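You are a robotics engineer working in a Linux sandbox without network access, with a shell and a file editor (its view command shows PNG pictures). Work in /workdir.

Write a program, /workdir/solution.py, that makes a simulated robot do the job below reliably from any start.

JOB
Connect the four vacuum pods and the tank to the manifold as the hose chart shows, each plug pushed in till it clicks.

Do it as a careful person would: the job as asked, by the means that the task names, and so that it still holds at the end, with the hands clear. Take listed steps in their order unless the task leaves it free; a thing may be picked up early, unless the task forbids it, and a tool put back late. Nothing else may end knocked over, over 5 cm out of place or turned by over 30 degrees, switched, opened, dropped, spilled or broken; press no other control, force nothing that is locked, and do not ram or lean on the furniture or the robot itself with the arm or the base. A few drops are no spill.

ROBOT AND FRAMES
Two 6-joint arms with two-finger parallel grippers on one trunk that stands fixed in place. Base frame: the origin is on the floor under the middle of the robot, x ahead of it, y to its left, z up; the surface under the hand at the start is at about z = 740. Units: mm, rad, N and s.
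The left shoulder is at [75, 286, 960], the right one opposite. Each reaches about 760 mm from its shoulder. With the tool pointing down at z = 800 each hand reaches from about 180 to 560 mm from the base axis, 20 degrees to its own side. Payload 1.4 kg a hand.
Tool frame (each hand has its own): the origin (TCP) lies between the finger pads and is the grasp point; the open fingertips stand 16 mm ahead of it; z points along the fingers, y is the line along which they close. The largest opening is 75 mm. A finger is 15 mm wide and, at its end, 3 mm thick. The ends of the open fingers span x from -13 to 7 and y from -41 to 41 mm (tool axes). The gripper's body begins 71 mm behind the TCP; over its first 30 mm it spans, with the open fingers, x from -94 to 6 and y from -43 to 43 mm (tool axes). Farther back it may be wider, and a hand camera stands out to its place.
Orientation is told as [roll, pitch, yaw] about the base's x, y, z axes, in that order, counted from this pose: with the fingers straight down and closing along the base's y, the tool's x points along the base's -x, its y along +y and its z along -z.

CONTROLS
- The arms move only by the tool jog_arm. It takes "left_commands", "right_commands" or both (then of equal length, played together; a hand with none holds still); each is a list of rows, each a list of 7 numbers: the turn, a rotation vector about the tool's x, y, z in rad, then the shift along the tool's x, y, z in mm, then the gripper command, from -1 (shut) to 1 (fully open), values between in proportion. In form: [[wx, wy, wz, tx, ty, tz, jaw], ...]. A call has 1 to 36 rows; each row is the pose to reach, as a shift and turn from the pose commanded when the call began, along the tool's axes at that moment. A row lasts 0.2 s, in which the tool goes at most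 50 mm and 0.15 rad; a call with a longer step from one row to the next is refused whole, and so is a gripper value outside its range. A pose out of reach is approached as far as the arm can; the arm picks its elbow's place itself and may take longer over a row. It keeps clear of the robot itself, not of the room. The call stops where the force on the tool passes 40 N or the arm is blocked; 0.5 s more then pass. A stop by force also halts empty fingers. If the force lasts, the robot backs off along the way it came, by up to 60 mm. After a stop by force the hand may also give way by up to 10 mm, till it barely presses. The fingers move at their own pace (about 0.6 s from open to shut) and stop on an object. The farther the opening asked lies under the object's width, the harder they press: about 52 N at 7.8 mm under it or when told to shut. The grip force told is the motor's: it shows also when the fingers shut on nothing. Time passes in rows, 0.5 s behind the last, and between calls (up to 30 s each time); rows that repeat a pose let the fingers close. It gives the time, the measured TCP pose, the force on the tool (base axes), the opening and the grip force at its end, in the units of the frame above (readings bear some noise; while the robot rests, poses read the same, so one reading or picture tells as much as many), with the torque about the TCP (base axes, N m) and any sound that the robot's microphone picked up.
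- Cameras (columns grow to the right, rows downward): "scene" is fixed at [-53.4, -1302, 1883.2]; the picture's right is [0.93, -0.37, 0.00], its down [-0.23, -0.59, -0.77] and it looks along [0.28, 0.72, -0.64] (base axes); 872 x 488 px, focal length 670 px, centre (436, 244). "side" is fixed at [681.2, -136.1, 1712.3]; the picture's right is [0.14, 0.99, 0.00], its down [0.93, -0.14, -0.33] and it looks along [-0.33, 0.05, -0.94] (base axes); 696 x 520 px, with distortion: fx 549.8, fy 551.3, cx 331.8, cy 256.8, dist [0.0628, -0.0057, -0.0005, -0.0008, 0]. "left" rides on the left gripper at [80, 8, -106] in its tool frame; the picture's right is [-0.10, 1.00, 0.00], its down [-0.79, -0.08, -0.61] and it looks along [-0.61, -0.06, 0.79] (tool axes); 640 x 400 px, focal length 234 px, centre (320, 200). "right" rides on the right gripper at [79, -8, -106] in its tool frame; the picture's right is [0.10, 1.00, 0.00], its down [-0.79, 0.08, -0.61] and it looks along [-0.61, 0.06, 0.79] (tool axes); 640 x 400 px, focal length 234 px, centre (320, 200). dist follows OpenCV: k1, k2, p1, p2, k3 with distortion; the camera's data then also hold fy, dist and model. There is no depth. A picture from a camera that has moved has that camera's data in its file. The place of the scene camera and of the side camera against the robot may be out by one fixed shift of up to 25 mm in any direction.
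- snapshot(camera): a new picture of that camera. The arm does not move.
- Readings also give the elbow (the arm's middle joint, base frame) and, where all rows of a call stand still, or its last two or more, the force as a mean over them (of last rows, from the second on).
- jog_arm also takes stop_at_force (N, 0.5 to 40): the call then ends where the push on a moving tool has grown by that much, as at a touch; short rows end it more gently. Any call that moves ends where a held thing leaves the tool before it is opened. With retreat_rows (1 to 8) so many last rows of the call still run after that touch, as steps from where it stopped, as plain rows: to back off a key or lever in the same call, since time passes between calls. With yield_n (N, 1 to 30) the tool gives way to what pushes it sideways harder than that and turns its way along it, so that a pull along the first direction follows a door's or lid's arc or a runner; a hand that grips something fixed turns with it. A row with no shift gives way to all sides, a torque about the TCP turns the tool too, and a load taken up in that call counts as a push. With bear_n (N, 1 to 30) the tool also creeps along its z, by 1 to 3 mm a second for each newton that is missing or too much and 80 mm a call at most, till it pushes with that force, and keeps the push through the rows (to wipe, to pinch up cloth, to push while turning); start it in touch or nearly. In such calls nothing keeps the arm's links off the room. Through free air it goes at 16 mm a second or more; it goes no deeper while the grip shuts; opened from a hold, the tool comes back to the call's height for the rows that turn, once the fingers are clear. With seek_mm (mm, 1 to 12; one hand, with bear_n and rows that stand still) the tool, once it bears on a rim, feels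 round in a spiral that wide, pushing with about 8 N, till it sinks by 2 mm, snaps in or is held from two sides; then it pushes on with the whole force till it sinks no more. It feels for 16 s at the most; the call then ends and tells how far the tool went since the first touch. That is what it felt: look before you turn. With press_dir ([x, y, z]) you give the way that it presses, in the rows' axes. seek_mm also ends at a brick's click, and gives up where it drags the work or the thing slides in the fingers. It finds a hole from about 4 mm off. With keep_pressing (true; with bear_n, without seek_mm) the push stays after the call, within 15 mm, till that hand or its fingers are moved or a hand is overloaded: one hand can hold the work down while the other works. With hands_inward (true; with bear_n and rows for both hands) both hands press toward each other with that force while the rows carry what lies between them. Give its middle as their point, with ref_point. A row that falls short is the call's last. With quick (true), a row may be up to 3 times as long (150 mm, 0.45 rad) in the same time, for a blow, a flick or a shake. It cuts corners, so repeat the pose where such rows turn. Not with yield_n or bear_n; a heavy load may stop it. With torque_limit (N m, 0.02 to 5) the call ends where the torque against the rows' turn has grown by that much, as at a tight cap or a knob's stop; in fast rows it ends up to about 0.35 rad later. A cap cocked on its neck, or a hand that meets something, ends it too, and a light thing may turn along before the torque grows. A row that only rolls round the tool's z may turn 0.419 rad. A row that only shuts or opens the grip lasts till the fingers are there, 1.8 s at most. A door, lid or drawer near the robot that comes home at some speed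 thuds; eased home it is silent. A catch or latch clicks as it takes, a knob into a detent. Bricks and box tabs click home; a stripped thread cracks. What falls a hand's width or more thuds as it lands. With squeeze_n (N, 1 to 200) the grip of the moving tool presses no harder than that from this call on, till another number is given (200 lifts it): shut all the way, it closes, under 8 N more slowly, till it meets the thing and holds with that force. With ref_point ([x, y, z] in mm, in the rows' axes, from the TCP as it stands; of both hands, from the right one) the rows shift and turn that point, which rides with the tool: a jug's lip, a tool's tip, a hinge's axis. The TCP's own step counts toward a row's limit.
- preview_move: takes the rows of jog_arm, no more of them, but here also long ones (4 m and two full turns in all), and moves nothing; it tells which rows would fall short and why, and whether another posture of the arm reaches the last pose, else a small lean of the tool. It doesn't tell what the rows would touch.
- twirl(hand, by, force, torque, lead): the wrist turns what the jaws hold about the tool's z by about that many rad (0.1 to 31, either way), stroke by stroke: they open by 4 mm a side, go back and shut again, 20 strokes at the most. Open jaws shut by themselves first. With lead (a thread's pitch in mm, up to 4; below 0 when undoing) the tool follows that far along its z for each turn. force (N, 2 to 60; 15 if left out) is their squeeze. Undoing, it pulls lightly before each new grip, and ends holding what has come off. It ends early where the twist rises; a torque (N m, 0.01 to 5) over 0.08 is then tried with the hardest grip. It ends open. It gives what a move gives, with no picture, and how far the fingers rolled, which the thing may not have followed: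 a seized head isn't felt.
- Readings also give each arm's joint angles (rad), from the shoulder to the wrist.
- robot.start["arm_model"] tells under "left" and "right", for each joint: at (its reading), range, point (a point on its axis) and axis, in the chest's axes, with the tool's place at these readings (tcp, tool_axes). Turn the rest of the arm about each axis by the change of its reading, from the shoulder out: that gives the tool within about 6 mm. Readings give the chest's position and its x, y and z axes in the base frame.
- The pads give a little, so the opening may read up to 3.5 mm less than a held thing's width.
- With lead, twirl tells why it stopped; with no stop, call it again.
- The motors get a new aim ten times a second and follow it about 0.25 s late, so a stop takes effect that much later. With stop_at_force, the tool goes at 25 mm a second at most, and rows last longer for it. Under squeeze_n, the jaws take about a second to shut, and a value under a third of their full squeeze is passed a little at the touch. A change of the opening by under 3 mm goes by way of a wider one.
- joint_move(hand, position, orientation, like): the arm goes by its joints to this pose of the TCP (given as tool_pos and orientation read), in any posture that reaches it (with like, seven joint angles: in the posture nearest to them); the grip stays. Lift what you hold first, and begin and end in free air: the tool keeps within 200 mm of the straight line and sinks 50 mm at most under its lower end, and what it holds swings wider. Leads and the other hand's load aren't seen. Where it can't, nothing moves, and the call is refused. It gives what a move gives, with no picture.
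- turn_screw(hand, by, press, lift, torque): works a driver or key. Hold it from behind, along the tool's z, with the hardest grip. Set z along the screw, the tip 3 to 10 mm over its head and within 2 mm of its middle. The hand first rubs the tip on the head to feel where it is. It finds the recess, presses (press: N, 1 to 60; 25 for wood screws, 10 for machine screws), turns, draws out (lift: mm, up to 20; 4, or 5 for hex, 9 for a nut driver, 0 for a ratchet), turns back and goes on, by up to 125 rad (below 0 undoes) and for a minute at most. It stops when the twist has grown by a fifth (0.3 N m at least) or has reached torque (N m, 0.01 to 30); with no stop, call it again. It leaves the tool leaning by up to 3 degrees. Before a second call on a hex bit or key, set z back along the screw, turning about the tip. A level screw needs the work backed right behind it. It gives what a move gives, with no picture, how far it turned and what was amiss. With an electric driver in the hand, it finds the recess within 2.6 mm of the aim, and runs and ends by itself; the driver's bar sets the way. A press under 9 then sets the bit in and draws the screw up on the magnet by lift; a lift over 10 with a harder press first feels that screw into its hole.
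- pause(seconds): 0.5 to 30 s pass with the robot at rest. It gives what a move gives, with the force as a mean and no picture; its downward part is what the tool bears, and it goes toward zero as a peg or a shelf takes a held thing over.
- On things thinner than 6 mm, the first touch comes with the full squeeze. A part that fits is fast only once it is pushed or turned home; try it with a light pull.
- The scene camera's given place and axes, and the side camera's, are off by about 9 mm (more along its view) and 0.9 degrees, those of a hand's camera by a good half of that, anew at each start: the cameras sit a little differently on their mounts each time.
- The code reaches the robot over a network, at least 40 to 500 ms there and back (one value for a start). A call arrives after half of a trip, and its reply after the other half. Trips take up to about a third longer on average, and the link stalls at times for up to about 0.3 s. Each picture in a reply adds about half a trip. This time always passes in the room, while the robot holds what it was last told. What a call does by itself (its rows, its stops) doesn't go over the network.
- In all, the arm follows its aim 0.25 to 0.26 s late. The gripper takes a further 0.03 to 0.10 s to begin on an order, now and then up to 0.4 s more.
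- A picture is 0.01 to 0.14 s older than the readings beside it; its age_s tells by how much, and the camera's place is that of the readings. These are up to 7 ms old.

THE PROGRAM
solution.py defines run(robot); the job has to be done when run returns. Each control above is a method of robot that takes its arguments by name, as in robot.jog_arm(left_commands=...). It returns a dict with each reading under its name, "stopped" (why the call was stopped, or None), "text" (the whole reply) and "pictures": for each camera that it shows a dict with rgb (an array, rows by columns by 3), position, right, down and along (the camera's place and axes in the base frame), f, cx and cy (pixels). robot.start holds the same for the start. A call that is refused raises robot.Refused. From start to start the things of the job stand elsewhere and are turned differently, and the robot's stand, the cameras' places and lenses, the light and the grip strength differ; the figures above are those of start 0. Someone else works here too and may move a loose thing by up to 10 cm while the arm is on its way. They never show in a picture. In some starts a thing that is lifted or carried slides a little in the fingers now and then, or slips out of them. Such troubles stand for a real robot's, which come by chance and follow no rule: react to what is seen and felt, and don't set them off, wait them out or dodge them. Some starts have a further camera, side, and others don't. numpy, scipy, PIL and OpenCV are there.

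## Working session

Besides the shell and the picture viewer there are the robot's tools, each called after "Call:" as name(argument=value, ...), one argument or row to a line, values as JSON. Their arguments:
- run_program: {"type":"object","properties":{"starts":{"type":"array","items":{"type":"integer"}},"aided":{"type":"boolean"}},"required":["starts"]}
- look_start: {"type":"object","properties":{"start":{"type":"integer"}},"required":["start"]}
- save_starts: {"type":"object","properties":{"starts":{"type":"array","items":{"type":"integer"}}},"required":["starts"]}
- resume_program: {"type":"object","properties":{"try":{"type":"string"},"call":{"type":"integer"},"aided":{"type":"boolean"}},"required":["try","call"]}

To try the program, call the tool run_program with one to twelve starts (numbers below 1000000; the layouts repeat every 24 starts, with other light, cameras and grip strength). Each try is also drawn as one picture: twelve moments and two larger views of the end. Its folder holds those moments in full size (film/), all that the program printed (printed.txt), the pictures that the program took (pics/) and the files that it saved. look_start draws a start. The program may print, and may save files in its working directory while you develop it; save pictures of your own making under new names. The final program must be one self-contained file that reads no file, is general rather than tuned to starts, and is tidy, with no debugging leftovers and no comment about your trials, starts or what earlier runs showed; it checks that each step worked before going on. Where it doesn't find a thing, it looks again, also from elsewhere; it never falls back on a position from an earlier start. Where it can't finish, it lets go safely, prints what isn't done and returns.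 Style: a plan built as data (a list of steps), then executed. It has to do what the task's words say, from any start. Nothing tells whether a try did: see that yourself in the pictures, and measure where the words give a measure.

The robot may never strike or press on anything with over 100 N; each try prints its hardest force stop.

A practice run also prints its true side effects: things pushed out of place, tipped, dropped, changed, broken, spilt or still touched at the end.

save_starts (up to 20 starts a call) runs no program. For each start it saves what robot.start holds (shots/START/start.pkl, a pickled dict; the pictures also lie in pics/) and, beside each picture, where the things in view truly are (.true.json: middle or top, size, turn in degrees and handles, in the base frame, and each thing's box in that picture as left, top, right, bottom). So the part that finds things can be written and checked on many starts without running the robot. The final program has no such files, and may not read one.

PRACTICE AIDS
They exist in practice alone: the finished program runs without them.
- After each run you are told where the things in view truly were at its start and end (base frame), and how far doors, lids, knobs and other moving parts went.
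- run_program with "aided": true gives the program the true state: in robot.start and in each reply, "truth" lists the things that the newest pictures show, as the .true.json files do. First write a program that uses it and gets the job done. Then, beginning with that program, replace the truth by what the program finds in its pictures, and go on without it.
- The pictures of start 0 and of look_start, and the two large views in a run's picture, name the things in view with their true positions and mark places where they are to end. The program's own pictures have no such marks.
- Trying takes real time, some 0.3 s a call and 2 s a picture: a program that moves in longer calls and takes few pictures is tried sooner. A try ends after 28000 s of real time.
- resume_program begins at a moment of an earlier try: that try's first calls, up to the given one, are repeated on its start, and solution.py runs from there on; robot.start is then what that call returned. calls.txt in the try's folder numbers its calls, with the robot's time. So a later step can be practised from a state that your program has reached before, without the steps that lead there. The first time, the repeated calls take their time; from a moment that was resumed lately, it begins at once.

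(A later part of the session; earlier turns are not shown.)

```bash
cd /workdir; ls; wc -l src/*.py
```

```text
__pycache__
aq.py
arm1.py
build.py
calls.py
cand.pkl
cand2.pkl
cases.pkl
dbg.py
det.pkl
det2.py
detres.pkl
devlib.py
dirF.pkl
dircases.pkl
edit.py
ex.py
exp
held.pkl
hg.py
hs.py
hs2.py
hv.py
hz.py
lay.pkl
lay.py
lay2.py
lg.py
mont.py
mv.py
names.py
nose.pkl
off.py
old
pf.py
ph0.pkl
ph1.pkl
pics
pq.py
pv.py
rec.py
runs
s.sh
seat.pkl
shots
sm.py
solution.py
src
start0
t1.py
t10.py
t11.py
t12.py
t13.py
t14.py
t15.py
t16.py
t17.py
t18.py
t19.py
t2.py
t20.py
t21.py
t22.py
t23.py
t24.py
t25.py
t26.py
t27.py
t28.py
t29.py
t3.py
t30.py
t31.py
t32.py
t33.py
t34.py
t35.py
t36.py
t37.py
t38.py
t39.py
t4.py
t40.py
t41.py
t42.py
t43.py
t5.py
t6.py
t7.py
t8.py
t9.py
top.py
tp.py
tr.py
tv.py
v
vis.pkl
vis0.py
z.py
   40 src/a_head.py
  125 src/b_arm.py
  176 src/c_view.py
  186 src/d_map.py
  269 src/e_plug.py
   29 src/f_chart.py
   94 src/g_body.py
   87 src/h_grasp.py
  180 src/i_bench.py
  368 src/j_job.py
 1554 total
```

```bash
cd /workdir; cat src/a_head.py src/b_arm.py src/c_view.py
```

```text
"""Connects the vacuum pods and the tank to the manifold as the hose chart shows.

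Units are mm, rad and N, in the robot's base frame unless a name says otherwise.
"""
from collections import Counter, namedtuple
from itertools import permutations, product

import cv2
import numpy as np
from scipy.spatial.transform import Rotation

SIDES = {"right": -1, "left": 1}
UP = np.array([0.0, 0.0, 1.0])
TABLE = 740.0


def unit(v):
    return v / np.linalg.norm(v, axis=-1, keepdims=True)


def turn(vector):
    return cv2.Rodrigues(np.asarray(vector, float))[0]


def turn_of(matrix):
    return cv2.Rodrigues(np.ascontiguousarray(matrix))[0].ravel()


def euler(roll, pitch, yaw):
    return turn([0, 0, yaw]) @ turn([0, pitch, 0]) @ turn([roll, 0, 0])


def wrap(angle):
    return (angle + np.pi) % (2 * np.pi) - np.pi


def heading(yaw):
    return np.array([np.cos(yaw), np.sin(yaw), 0.0])


# ---------------------------------------------------------------- arms

JOINTS = [0, 1, 3, 4, 5, 6]
FINGERS_DOWN = np.diag([-1.0, 1.0, -1.0])
PLAY = np.array([0.8, 4, 2, 10, 8, 8]) * 1e-3  # dead band of each joint's friction
BACKLASH = np.array([2.7, 1.3, 0.25, 0.45, 1.5, 0]) * 1e-3  # by which each link trails its motor
STILL = np.array([0.3, 0.4, 0.4, 1, 1, 3]) * 1e-3  # turns too small to be worth crossing it
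GIVE = np.array([4, 4, 4, 85, 85, 85]) * 1e-3  # rad per N m that each joint yields
SAG = 0.07  # no free joint rests farther than this from its aim
WIDE_OPEN = 75.0


def tool_axes(yaw, tilt, roll=0.0):
    """Axes of a tool whose fingers lean by `tilt` from straight down toward `yaw`."""
    return euler(roll, -tilt, yaw) @ FINGERS_DOWN


def tool_angles(axes):
    roll, pitch, yaw = Rotation.from_matrix(axes @ FINGERS_DOWN).as_euler("xyz")
    return np.array([yaw, -pitch, roll])


class Chain:
    """Forward and inverse kinematics of one arm."""

    def __init__(self, start, side):
        model = start["arm_model"][side]
        chest, origin = np.array(start["chest axes"]).T, np.array(start["chest position"])
        self.at = np.array(model["at"])[JOINTS]
        self.low, self.high = np.array(model["range"])[JOINTS].T
        self.points = np.array(model["point"])[JOINTS] @ chest.T + origin
        self.axes = unit(np.array(model["axis"])[JOINTS] @ chest.T)
        self.tcp = chest @ model["tcp"] + origin
        self.tool = Rotation.from_matrix(chest @ np.array(model["tool_axes"]).T).as_matrix()

    def solve(self, q):
        """The tool's place, axes and Jacobian at joint angles q."""
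        rot, shift, axes, points = np.eye(3), np.zeros(3), [], []
        for axis, point, angle in zip(self.axes, self.points, q - self.at):
            axes.append(rot @ axis)
            points.append(rot @ point + shift)
            rot = rot @ turn(axis * angle)
            shift = points[-1] - rot @ point
        place, axes = rot @ self.tcp + shift, np.array(axes)
        return place, rot @ self.tool, np.vstack([np.cross(axes, place - points).T, axes.T])

    def pose(self, q):
        return self.solve(q)[:2]

    def angles(self, place, axes, q, margin=0.0):
        """Joint angles near q for a pose, and by how much they miss it."""
        scale = np.repeat([1.0, 200.0], 3)
        for _ in range(30):
            here, here_axes, jacobian = self.solve(q)
            error = scale * np.r_[place - here, turn_of(axes @ here_axes.T)]
            if np.abs(error).max() < 0.01:
                break
            jacobian = jacobian * scale[:, None]
            step = np.linalg.solve(jacobian.T @ jacobian + 25 * np.eye(6), jacobian.T @ error)
            q = np.clip(q + step * min(1, 0.4 / np.abs(step).max()), self.low + margin, self.high - margin)
        return q, np.linalg.norm(error)

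    def reaches(self, pose):
        """Whether the pose lies well inside the arm's range, elbow up."""
        axes = tool_axes(*pose[3:])
        wrist = pose[:3] - 200 * axes[:, 2] - self.points[0]
        swing = np.arctan2(wrist[1], wrist[0])
        if abs(swing) > 1.75 or abs(swing - pose[3]) > 2.5:
            return False
        guess = np.array([swing, 0.5, 1.8, 0.6, 1.57, np.clip(swing - pose[3], -2, 2)])
        return self.angles(pose[:3], axes, guess, margin=np.array([0.1, 0.1, 0.2, 0.06, 0.2, 0.1]))[1] < 1


class Arm:
    """One arm: what it reads, what it was last told, and where its camera is said to sit."""

    def __init__(self, start, side):
        self.side, self.chain = side, Chain(start, side)
        self.motors, self.lag = np.array(start[f"{side}_joint angles"])[JOINTS], np.zeros(6)
        self.q = self.gap = None
        self.read(start)
        self.aim, self.slack, self.opening = self.q, np.zeros(6), WIDE_OPEN
        picture, (place, axes) = start["pictures"][side], self.chain.pose(self.q)
        camera = Rotation.from_matrix(np.array([picture["right"], picture["down"], picture["along"]]).T)
        self.camera_place, self.camera_axes = (picture["position"] - place) @ axes, axes.T @ camera.as_matrix()
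        self.white = bench_white(picture["rgb"])

    def read(self, reply):
        axes = euler(*reply[f"{self.side}_orientation"]) @ FINGERS_DOWN
        rough = np.array(reply[f"{self.side}_joint angles"])[JOINTS]
        motors = self.chain.angles(np.array(reply[f"{self.side}_tool_pos"]), axes, rough, margin=-0.2)[0]
        self.motors, self.lag = motors, np.clip(self.lag + motors - self.motors, -BACKLASH, BACKLASH)
        self.q = motors - self.lag
        self.gap = reply[f"{self.side}_finger_gap"]

    def lead(self, postures):
        """The aims that bring the links through these postures in spite of sag, friction and backlash."""
        aims, q, aim, slack, lag = [], self.q, self.aim, self.slack, self.lag
        for posture in postures:
            sense = np.sign(posture - q) * (np.abs(posture - q) > STILL)
            way, take_up = (posture - q) * np.abs(sense), (BACKLASH * sense - lag) * np.abs(sense)
            step = way + take_up + 0.8 * (PLAY * sense - slack) * np.abs(sense)
            q, aim, slack, lag = q + way, aim + step, np.clip(slack + step, -PLAY, PLAY), lag + take_up
            self.motors = np.where(np.abs(q - postures[-1]) > 0.012, q, self.motors)
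            aims.append(aim)
        return aims

    def in_steps(self, aims):
        """The aims, with others put between where one row would be too long."""
        steps = []
        for last, aim in zip([self.aim] + aims, aims):
            (a, a_axes), (b, b_axes) = self.chain.pose(last), self.chain.pose(aim)
            count = int(max(np.linalg.norm(b - a) / 48, np.linalg.norm(turn_of(b_axes @ a_axes.T)) / 0.142)) + 1
            steps += [last + (aim - last) * (k + 1) / count for k in range(count)]
        return steps

    def rows(self, aims):
        """The rows of one jog_arm call for these aims."""
        origin, origin_axes = self.chain.pose(self.aim)
        return [np.r_[turn_of(origin_axes.T @ axes), (place - origin) @ origin_axes, 2 * self.opening / WIDE_OPEN - 1].tolist()
                for place, axes in map(self.chain.pose, aims)]

    def told(self, aims):
        for aim in aims:
            self.aim, self.slack = aim, np.clip(self.slack + aim - self.aim, -PLAY, PLAY)
# ---------------------------------------------------------------- pictures

HUES = {"red": 2, "yellow": 52, "green": 133, "blue": 219}
FAINT = {"red": 0.26, "yellow": 0.3, "green": 0.15, "blue": 0.26, "black": 0.2}  # the least ink of a hose
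COLOURS = [*HUES, "black"]
FINGERTIP = np.array([6.5, 1.55, 15.5])  # rear corner of a fingertip, y counted from its pad
FINGER = np.array([(x, y, z) for xs, ys, z in (((-5, 6.5), (1.2, 3.5), 15.5), ((-33, 6.5), (1.2, 12), -20),
                                               ((-66, 6.5), (1.2, 24), -45), ((-90, 6.5), (1.2, 30), -68))
                   for x in xs for y in ys], float)
PALM = np.array([(x, y, z) for x in (-94, 8) for y in (-62, 62) for z in (-68, -125)], float)


def sample(image, pixels):
    """Image values at sub-pixel places; NaN outside the picture."""
    grid = pixels.reshape(-1, pixels.shape[-2], 2).astype(np.float32)
    values = cv2.remap(np.ascontiguousarray(image), grid, None, cv2.INTER_LINEAR, borderMode=cv2.BORDER_CONSTANT, borderValue=[np.nan] * 4)
    return values.reshape(pixels.shape[:-1] + image.shape[2:])


def bench_white(rgb):
    """The colour of the bare bench in a picture that looks down on it."""
    pixels = rgb[:160:3, ::3].reshape(-1, 3).astype(np.float32)
    return np.median(pixels[pixels.min(1) >= np.median(pixels.min(1))], axis=0)


class View:
    """A hand camera's picture, scaled so that the bench is white, and where it was taken."""

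    def __init__(self, picture, arm):
        self.arm, self.q, self.gap = arm, arm.q, arm.gap
        self.rgb = picture["rgb"].astype(np.float32) / arm.white
        self.hue, self.saturation, self.value = cv2.split(cv2.cvtColor(self.rgb, cv2.COLOR_RGB2HSV))
        self.chroma = self.saturation * self.value
        self.focus = picture["f"]
        self.centre = np.array([picture["cx"], picture["cy"]]) - 0.5
        self.place = self.axes = self.tool_place = self.tool_axes = self.blind = None
        self.inks, self.shares, self.stacks, self.ports = {}, {}, {}, []

    @property
    def eye(self):
        """The camera's place in the tool's frame."""
        return (self.place - self.tool_place) @ self.tool_axes

    def project(self, points):
        local = (points - self.place) @ self.axes
        return local[..., :2] / np.maximum(local[..., 2:], 1) * self.focus + self.centre

    def rays(self, pixels):
        flat = (pixels - self.centre) / self.focus
        return np.concatenate([flat, np.ones_like(flat[..., :1])], -1) @ self.axes.T

    def on_plane(self, pixels, point, normal):
        """Where the pixels' rays meet a plane; NaN where they don't."""
        rays = self.rays(pixels)
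        reach = ((point - self.place) @ normal) / (rays @ normal + 1e-12)
        return self.place + rays * np.where(reach > 0, reach, np.nan)[..., None]

    def at(self, image, points):
        """Image values where the points show; NaN behind the gripper."""
        pixels = self.project(points)
        values = sample(image, pixels)
        values[~(sample(self.blind, pixels) < 0.5)] = np.nan
        return values

    def in_hand(self, image, points):
        """Image values at points given in the tool's frame."""
        return sample(image, self.project(self.tool_place + points @ self.tool_axes.T))

    def fingertips(self):
        return self.tool_place + ((FINGERTIP + [0, self.gap / 2, 0]) * [[1, -1, 1], [1, 1, 1]]) @ self.tool_axes.T

    def mask_gripper(self):
        """Marks the pixels that the hand itself covers."""
        self.blind = np.zeros(self.value.shape, np.float32)
        fingers = [(FINGER + [0, self.gap / 2, 0]) * [1, side, 1] for side in (-1, 1)]
        for part in [f[k:k + 8] for f in fingers for k in (0, 4, 8)] + [PALM]:
            pixels = self.project(self.tool_place + part @ self.tool_axes.T)
            cv2.fillConvexPoly(self.blind, cv2.convexHull(pixels.round().astype(np.int32)), 1)
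        self.blind = cv2.dilate(self.blind, np.ones((3, 3)))
        self.blind[[0, -1]] = self.blind[:, [0, -1]] = 1

    def ink(self, colour):
        """How strongly each pixel has this hose colour: 0 on the bench, about 0.4 on a plug."""
        if colour not in self.inks:
            if colour == "black":
                wide = cv2.copyMakeBorder(cv2.blur(self.value, (5, 5)), *[30] * 4, cv2.BORDER_REPLICATE)
                ground = cv2.morphologyEx(wide, cv2.MORPH_CLOSE, np.ones((55, 55)))[30:-30, 30:-30]
                shade = self.value / np.clip(ground, 0.1, 1.1)
                self.inks[colour] = np.clip(0.8 - shade, 0, 0.45) * np.clip(3 - self.chroma / 0.04, 0, 1) * (ground > 0.4)
            else:
                self.inks[colour] = self.chroma * (np.abs((self.hue - HUES[colour] + 180) % 360 - 180) < 19)
        return self.inks[colour]

    def share(self, colour):
        """How much of each pixel a thing of this hose colour fills, from 0 to 1."""
        if colour not in self.shares:
            ink = self.ink(colour)
            if colour == "black":
                self.shares[colour] = np.clip(2.4 * ink + 0.12, 0, 1) * (ink > 0)
            else:
                full = cv2.dilate(ink, np.ones((5, 5)))
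                self.shares[colour] = np.clip(ink / np.maximum(full, 0.01), 0, 1) * (full > FAINT[colour])
        return self.shares[colour]

    def layers(self, colour):
        """The ink of a colour, and how much of each pixel the other hoses fill."""
        if colour not in self.stacks:
            others = [np.clip(2 * self.ink(other) / FAINT[other] - 1.4, 0, 1) for other in COLOURS if other != colour]
            self.stacks[colour] = np.dstack([self.ink(colour), np.max(others, axis=0)])
        return self.stacks[colour]


def find_fingertips(views):
    """Pixels of the open fingers' tips, from pictures in which only the background differs."""
    view, value = views[-1], np.max([np.minimum(view.value, 0.9) for view in views], axis=0)
    solid = cv2.morphologyEx((value < 0.5).astype(np.uint8), cv2.MORPH_OPEN, np.ones((9, 9)))
    found = []
    for u, v in view.project(view.fingertips()).astype(int):
        rows, columns = np.nonzero(solid[v - 25:v + 50, u - 35:u + 35])
        if not len(rows):
            return None
        u, v = int(columns[rows == rows.min()].mean()) + u - 35, rows.min() + v - 25
        patch = value[v - 22:v + 1, u - 14:u + 15]
        ground, finger = 0.85 * np.percentile(patch, 70), 1.2 * np.percentile(patch, 2)
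        cover = np.clip((ground - patch) / max(ground - finger, 0.1), 0, 1)
        width = cover.sum(1)
        above = np.nonzero(width < 2)[0]
        if not len(above) or above[-1] > 19:
            return None
        k = above[-1]
        across = cover[k + 1:k + 3].sum(0)
        found.append([u - 14 + across @ np.arange(29) / across.sum(), v - 22 + k + (2 - width[k]) / (width[k + 1] - width[k])])
    return np.array(found)


def find_holes(view, face, normal, scales):
    """Pixels of the dark holes in brass nuts on the plane of the fixtures' faces."""
    red = cv2.GaussianBlur(view.rgb[..., 0], (0, 0), 1.2)
    rows, columns = np.nonzero((red == cv2.erode(red, np.ones((5, 5)))) & (red < 0.65) & (view.blind == 0))
    points = view.on_plane(np.c_[columns, rows].astype(float), face, normal)
    points = points[(np.abs(points[:, 2] - face[2]) < 90) & (np.linalg.norm(points - view.place, axis=1) < 620)]
    if not len(points):
        return np.zeros((0, 2))
    across = np.cross(UP, normal)
    angles = np.arange(12) * np.pi / 6
    circle = np.outer(np.cos(angles), across) + np.outer(np.sin(angles), UP)
    disc = np.vstack([radius * circle for radius in np.arange(0.5, 5.6, 0.5)])
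    area = np.linalg.norm(disc, axis=1)

    def around(image, middles, radius):
        """Values on a ring; those across it stand in for any that a finger hides."""
        values = view.at(image, middles[:, None] + radius * circle)
        return np.nan_to_num(np.where(np.isnan(values), np.roll(values, 6, axis=1), values))

    holes = []
    for scale in scales:
        near = points[around(red, points, 7 * scale).min(1) > sample(red, view.project(points)[None])[0]]
        for _ in range(5):
            if len(near):
                level = view.at(red, near[:, None] + scale * disc)
                weight = np.clip(np.percentile(level, 55, axis=1)[:, None] - level, 0, None) * area + 1e-9
                near = (near + scale * (weight @ disc) / weight.sum(1)[:, None])[np.isfinite(weight).all(1)]
        if not len(near):
            continue
        ring, core = around(view.rgb, near, 7 * scale), around(view.rgb[..., 0], near, 1.2 * scale).mean(1)
        brass = (ring[..., 0] - ring[..., 2]) / np.maximum(ring[..., 0], 0.2)
        golden = np.abs(np.median(ring[..., 1] / np.maximum(ring[..., 0], 0.01), axis=1) - 0.82) < 0.13
        score = np.minimum(np.percentile(brass, 15, axis=1), 1 - core / np.maximum(np.percentile(ring[..., 0], 15, axis=1), 0.1))
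        holes += [(s, p) for s, p in zip(score[golden], view.project(near[golden])) if s > 0.2]
    kept = []
    for _, pixel in sorted(holes, key=lambda hole: -hole[0]):
        if all(np.linalg.norm(pixel - other) > 6 for other in kept):
            kept.append(pixel)
    return np.array(kept).reshape(-1, 2)
```

```bash
cd /workdir; cat src/d_map.py src/f_chart.py src/g_body.py
```

```text
# ---------------------------------------------------------------- the fixtures and the arms' errors

# The ports from the robot's left to its right, as they stand and as the chart draws them,
# with their places along the row.
PORTS = {"POD 1": 320, "POD 2": 215, "A": 90, "B": 45, "C": 0, "D": -45, "IN": -90,
         "POD 3": -195, "POD 4": -295, "TANK": -395}
MANIFOLD = ("A", "B", "C", "D", "IN")
PORT_HEIGHT = TABLE + 31


class Map:
    """Kalman filter over each arm's errors and the place of the row of ports.

    An arm has 18 states: fixed joint offsets, joint offsets that wander with the posture,
    and the shift and turn of the camera on its mount. The row has three: x, y and yaw.
    """

    BASE = {"right": 0, "left": 18}
    WANDER = 0.004

    def __init__(self):
        arm = [0.03] * 6 + [self.WANDER] * 6 + [3.5, 3.5, 7] + [0.01] * 3
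        self.state = np.r_[np.zeros(36), 500, 0, 0]
        self.cov = np.diag(np.square(arm + arm + [80, 200, 0.03]))
        self.last_posture = {}
        self.row_found = False
        self.filled = set()

    @property
    def open_ports(self):
        return [name for name in PORTS if name not in self.filled]

    @property
    def yaw(self):
        return self.state[38]

    @property
    def inward(self):
        return heading(self.yaw)

    def depth(self, point):
        """How far a point lies beyond the line of the ports."""
        return (point - self.port("C")) @ self.inward

    def port(self, name):
        return self.ports([name])[0]

    def ports(self, names, state=None):
        x, y, yaw = (self.state if state is None else state)[36:]
        return [x, y, PORT_HEIGHT] + np.outer([PORTS[name] for name in names], heading(yaw + np.pi / 2))

    def offsets(self, side):
        base = self.BASE[side]
        return self.state[base:base + 6] + self.state[base + 6:base + 12]

    def moved(self, side, q):
        """Lets the wandering offsets fade by how far the arm went since its last picture."""
        way = np.linalg.norm(q - self.last_posture.get(side, q))
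        self.last_posture[side] = q
        keep, part = 0.93 * np.exp(-way / 1.5), np.arange(6) + self.BASE[side] + 6
        self.state[part] *= keep
        self.cov[part] *= keep
        self.cov[:, part] *= keep
        self.cov[part, part] += (1 - keep ** 2) * self.WANDER ** 2

    def place(self, view, state):
        """Sets the view's pose; returns how the camera's shift and turn depend on the state."""
        arm, base = view.arm, self.BASE[view.arm.side]
        errors = state[base:base + 18]
        view.tool_place, view.tool_axes, jacobian = arm.chain.solve(view.q + errors[:6] + errors[6:12])
        lever = view.tool_axes @ (arm.camera_place + arm.camera_axes @ errors[12:15])
        view.place, view.axes = view.tool_place + lever, view.tool_axes @ turn(errors[15:]) @ arm.camera_axes
        jacobian[:3] += np.cross(jacobian[3:].T, lever).T
        slope = np.zeros((6, len(state)))
        slope[:, base:base + 12] = np.hstack([jacobian, jacobian])
        slope[:3, base + 12:base + 15] = view.tool_axes @ arm.camera_axes
        slope[3:, base + 15:base + 18] = view.tool_axes
        return slope

    @staticmethod
    def pixel_slopes(view, camera_slope, points):
        """How the points' pixels depend on the state through the camera, and on the points."""
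        local = (points - view.place) @ view.axes
        by_point = np.array([view.focus / max(z, 1) * np.array([[1, 0, -x / z], [0, 1, -y / z]]) @ view.axes.T
                             for x, y, z in local])
        by_state = [a @ (np.cross(p - view.place, camera_slope[3:].T).T - camera_slope[:3]) for a, p in zip(by_point, points)]
        return np.array(by_state), by_point

    def predict_ports(self, view, state, names):
        camera_slope = self.place(view, state)
        points = self.ports(names, state)
        slopes, by_point = self.pixel_slopes(view, camera_slope, points)
        slopes[:, :, 36:38] = by_point[:, :, :2]
        slopes[:, :, 38] = np.einsum("kij,kj->ki", by_point, np.cross(UP, points - [*state[36:38], 0]))
        return view.project(points), slopes

    def predict_tips(self, view, state):
        camera_slope = self.place(view, state)
        base = self.BASE[view.arm.side]
        camera_slope[:, base:base + 12] = 0
        return view.project(view.fingertips()), self.pixel_slopes(view, camera_slope, view.fingertips())[0]

    def update(self, predict, pixels, noise, state):
        """Takes in measured pixels, iterating from a first guess of the state."""
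        for _ in range(5):
            expected, slopes = predict(state)
            slopes = slopes.reshape(-1, len(state))
            spread = slopes @ self.cov @ slopes.T + np.diag(np.repeat(noise, 2) ** 2)
            gain = np.linalg.solve(spread, slopes @ self.cov).T
            state = self.state + gain @ ((pixels - expected).ravel() + slopes @ (state - self.state))
        cov = self.cov - gain @ spread @ gain.T
        self.state, self.cov = state, (cov + cov.T) / 2

    def see_fingertips(self, views):
        """Finds how the camera sits against the fingers."""
        self.place(views[-1], self.state)
        tips = find_fingertips(views)
        if tips is not None:
            self.update(lambda state: self.predict_tips(views[-1], state), tips, [0.35, 0.35], self.state)
        return tips is not None

    def match(self, view, state, names, holes, first):
        """Grows one pairing of a port and a hole into the likeliest set of pairings."""
        expected, slopes = self.predict_ports(view, state, names)
        expected = expected + slopes @ (self.state - state)
        slopes = slopes.reshape(-1, len(state))
        cov = slopes @ self.cov @ slopes.T + np.eye(len(slopes)) * (0.8 if self.row_found else 2.0) ** 2
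        pairs, total, count = [], 0.0, len(names)
        while True:
            blocks = cov.reshape(count, 2, count, 2)[range(count), :, range(count)] + 1e-6 * np.eye(2)
            miss = holes - expected[:, None]
            misfit = np.einsum("khi,kij,khj->kh", miss, np.linalg.inv(blocks), miss)
            gain = 8 - 0.5 * np.log(np.abs(np.linalg.det(blocks)))[:, None] - 0.5 * misfit
            gain[misfit > 16] = -np.inf
            for port, hole in pairs:
                gain[port], gain[:, hole] = -np.inf, -np.inf
            port, hole = np.unravel_index(gain.argmax(), gain.shape) if pairs else first
            if gain[port, hole] == -np.inf:
                return total, pairs
            pairs.append((port, hole))
            total += gain[port, hole]
            link = cov[:, 2 * port:2 * port + 2] @ np.linalg.inv(blocks[port])
            expected = expected + (link @ miss[port, hole]).reshape(-1, 2)
            cov = cov - link @ cov[2 * port:2 * port + 2]

    def see(self, view, names):
        """Places a new view, with the help of those named open ports that show; returns their names."""
        self.moved(view.arm.side, view.q)
        self.place(view, self.state)
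        view.mask_gripper()
        seen = self.see_ports(view, names) if names else []
        self.place(view, self.state)
        return seen

    def see_ports(self, view, names):
        face, inward = self.port("C"), self.inward
        holes = find_holes(view, face, inward, (1.0,) if self.row_found else (0.8, 1.0, 1.25))
        if not len(holes):
            return []
        points = view.on_plane(holes, face, UP)
        expected = view.project(self.ports(names))
        guesses = []
        for port, hole in np.ndindex(len(names), len(holes)):
            state = self.state.copy()
            if self.row_found and np.linalg.norm(expected[port] - holes[hole]) > 70:
                continue
            if not self.row_found:
                if not 300 < points[hole, 0] < 750:
                    continue
                state[36:38] += (points[hole] - self.port(names[port]))[:2]
            guesses.append((*self.match(view, state, names, holes, (port, hole)), state))
        guesses.sort(key=lambda guess: -guess[0])
        if not guesses or len(guesses[0][1]) < (1 if self.row_found else 6):
            return []
        score, pairs, state = guesses[0]
        rivals = [other for other, other_pairs, _ in guesses if other_pairs and not set(other_pairs) & set(pairs)]
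        if score < max(rivals, default=-1.0) + 3:
            return []
        seen = [names[port] for port, _ in pairs]
        ranges = np.linalg.norm(self.ports(seen, state) - view.place, axis=1)
        self.update(lambda guess: self.predict_ports(view, guess, seen), holes[[hole for _, hole in pairs]],
                    0.25 + 0.3 * view.focus / ranges, state)
        self.row_found = True
        return seen


# ---------------------------------------------------------------- the hose chart


def read_chart(view):
    """Counts the readings of the chart: the colours of the ten lines, in the order of PORTS.

    A cut just under the drawn fixtures crosses every line once, so all cuts are tried.
    """
    readings = Counter()
    height, width = view.value.shape
    for slope in np.arange(-24, 25, 1.5):
        rgb = cv2.warpAffine(view.rgb, cv2.getRotationMatrix2D((width / 2, height / 4), slope, 1), (width, height * 2 // 3))
        rgb = cv2.blur(rgb, (1, 2))
        paper = cv2.morphologyEx(rgb, cv2.MORPH_CLOSE, np.ones((1, 9)))
        tint = rgb / np.maximum(paper, 0.05)
        ink = 1 - tint.min(2)
        lines = (ink == cv2.dilate(ink, np.ones((1, 5)))) & (ink > 0.13) & (paper.min(2) > 0.5)
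        for row in np.nonzero(lines.sum(1) >= len(PORTS))[0]:
            columns = np.nonzero(lines[row])[0][::-1]
            tints = sum(tint[row, np.clip(columns + k, 0, width - 1)] for k in (-1, 0, 1)) / 3
            hue, saturation, value = cv2.cvtColor(tints[None], cv2.COLOR_RGB2HSV)[0].T
            nearest = np.abs((hue[:, None] - [*HUES.values()] + 180) % 360 - 180).argmin(1)
            colours = np.where(saturation * value < 0.5 * (1 - value), COLOURS.index("black"), nearest)
            for first in range(len(columns) - len(PORTS) + 1):
                found, gaps = colours[first:first + len(PORTS)], -np.diff(columns[first:first + len(PORTS)])
                inner, outer = found[2:7], np.r_[found[:2], found[7:]]
                if len(set(inner)) == len(set(outer)) == len(COLOURS) and gaps[2:6].max() < np.r_[gaps[:2], gaps[6:]].min():
                    readings[tuple(COLOURS[k] for k in found)] += 1
    return readings
# ---------------------------------------------------------------- moving and looking

# A pose is [x, y, z, yaw, tilt, roll] of the TCP, where it truly is according to the map.


def pose_at(place, yaw=0.0, tilt=0.0, roll=0.0):
    return np.r_[place, yaw, tilt, roll]


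def shifted(pose, by):
    return pose + np.r_[by, 0, 0, 0]


class Body:
    """Both arms, steered by the map's corrections to their readings."""

    def __init__(self, robot):
        self.robot, self.map = robot, Map()
        self.arms = [Arm(robot.start, side) for side in SIDES]
        self.heard = ""

    def take(self, reply):
        self.heard += str(reply.get("heard") or "")
        for arm in self.arms:
            arm.read(reply)

    def pose(self, arm, q=None):
        """The pose of the hand, now or at these joint readings."""
        place, axes = arm.chain.pose((arm.q if q is None else q) + self.map.offsets(arm.side))
        return pose_at(place, *tool_angles(axes))

    def play(self, aims, holds=0):
        """Sends each arm through its aims; False if the robot stopped on the way."""
        aims = {arm: arm.in_steps(own) for arm, own in aims.items()}
        count = max(map(len, aims.values())) + holds
        for first in range(0, count, 36):
            parts = {arm: [own[min(k, len(own) - 1)] for k in range(first, min(first + 36, count))] for arm, own in aims.items()}
            try:
                reply = self.robot.jog_arm(**{f"{arm.side}_commands": arm.rows(part) for arm, part in parts.items()})
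            except self.robot.Refused as refusal:  #D
                log("STOPPED refused", refusal)  #D
                return False  #D
            except self.robot.Refused:
                return False
            self.take(reply)
            for arm, part in parts.items():
                arm.told(part)
            halted = [arm for arm in parts if reply["stopped"] or f"{arm.side} hand out of reach" in reply["text"]]
            if halted: log("STOPPED", reply["stopped"] or [(k, v) for k, v in reply.items() if "out of reach" in k], [self.pose(arm) for arm in aims])  #D
            for arm in halted:
                arm.aim, arm.slack = arm.q, np.zeros(6)
            if halted:
                return False
        return True

    def course(self, arm, waypoints, pace):
        """Joint readings along straight lines through the poses, slowing down at the end."""
        offsets = self.map.offsets(arm.side)
        poses = np.array([self.pose(arm), *waypoints])
        legs = np.diff(poses, axis=0)
        marks = np.r_[0, np.cumsum(np.maximum(np.linalg.norm(legs[:, :3], axis=1) / pace,
                                              np.linalg.norm(legs[:, 3:], axis=1) / 0.12) + 1e-6)]
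        times = marks[-1] - np.r_[np.arange(0.4, marks[-1] - 0.2)[::-1], 0]
        postures = [arm.q + offsets]
        for time in times:
            pose = np.array([np.interp(time, marks, column) for column in poses.T])
            postures.append(arm.chain.angles(pose[:3], tool_axes(*pose[3:]), postures[-1])[0])
        return [q - offsets for q in postures[1:]]

    def travel(self, routes, pace=40.0, holds=2):
        """Takes each arm through its poses; True if all have got to the last one."""
        moved = self.play({arm: arm.lead(self.course(arm, route, pace)) for arm, route in routes.items()}, holds)
        if max(np.linalg.norm(self.miss(arm, route[-1])) for arm, route in routes.items()) > 12: log("MISS", [(arm.side, route[-1], self.miss(arm, route[-1])) for arm, route in routes.items()])  #D
        return moved and all(np.linalg.norm(self.miss(arm, route[-1])) < 25 for arm, route in routes.items())

    def go(self, arm, *waypoints, pace=25.0, holds=1):
        return self.travel({arm: waypoints}, pace, holds)

    def miss(self, arm, pose):
        return (self.pose(arm) - pose)[:3]

    def grip(self, arm, opening):
        arm.opening = opening
        self.play({arm: [arm.aim]})
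        return arm.gap

    def snapshot(self, arm):
        return View(self.robot.snapshot(camera=arm.side)["pictures"][arm.side], arm)

    def look(self, arm, ports=()):
        view = self.snapshot(arm)
        view.ports = self.map.see(view, list(ports))
        keep_view(view, self)  #D
        return view
```

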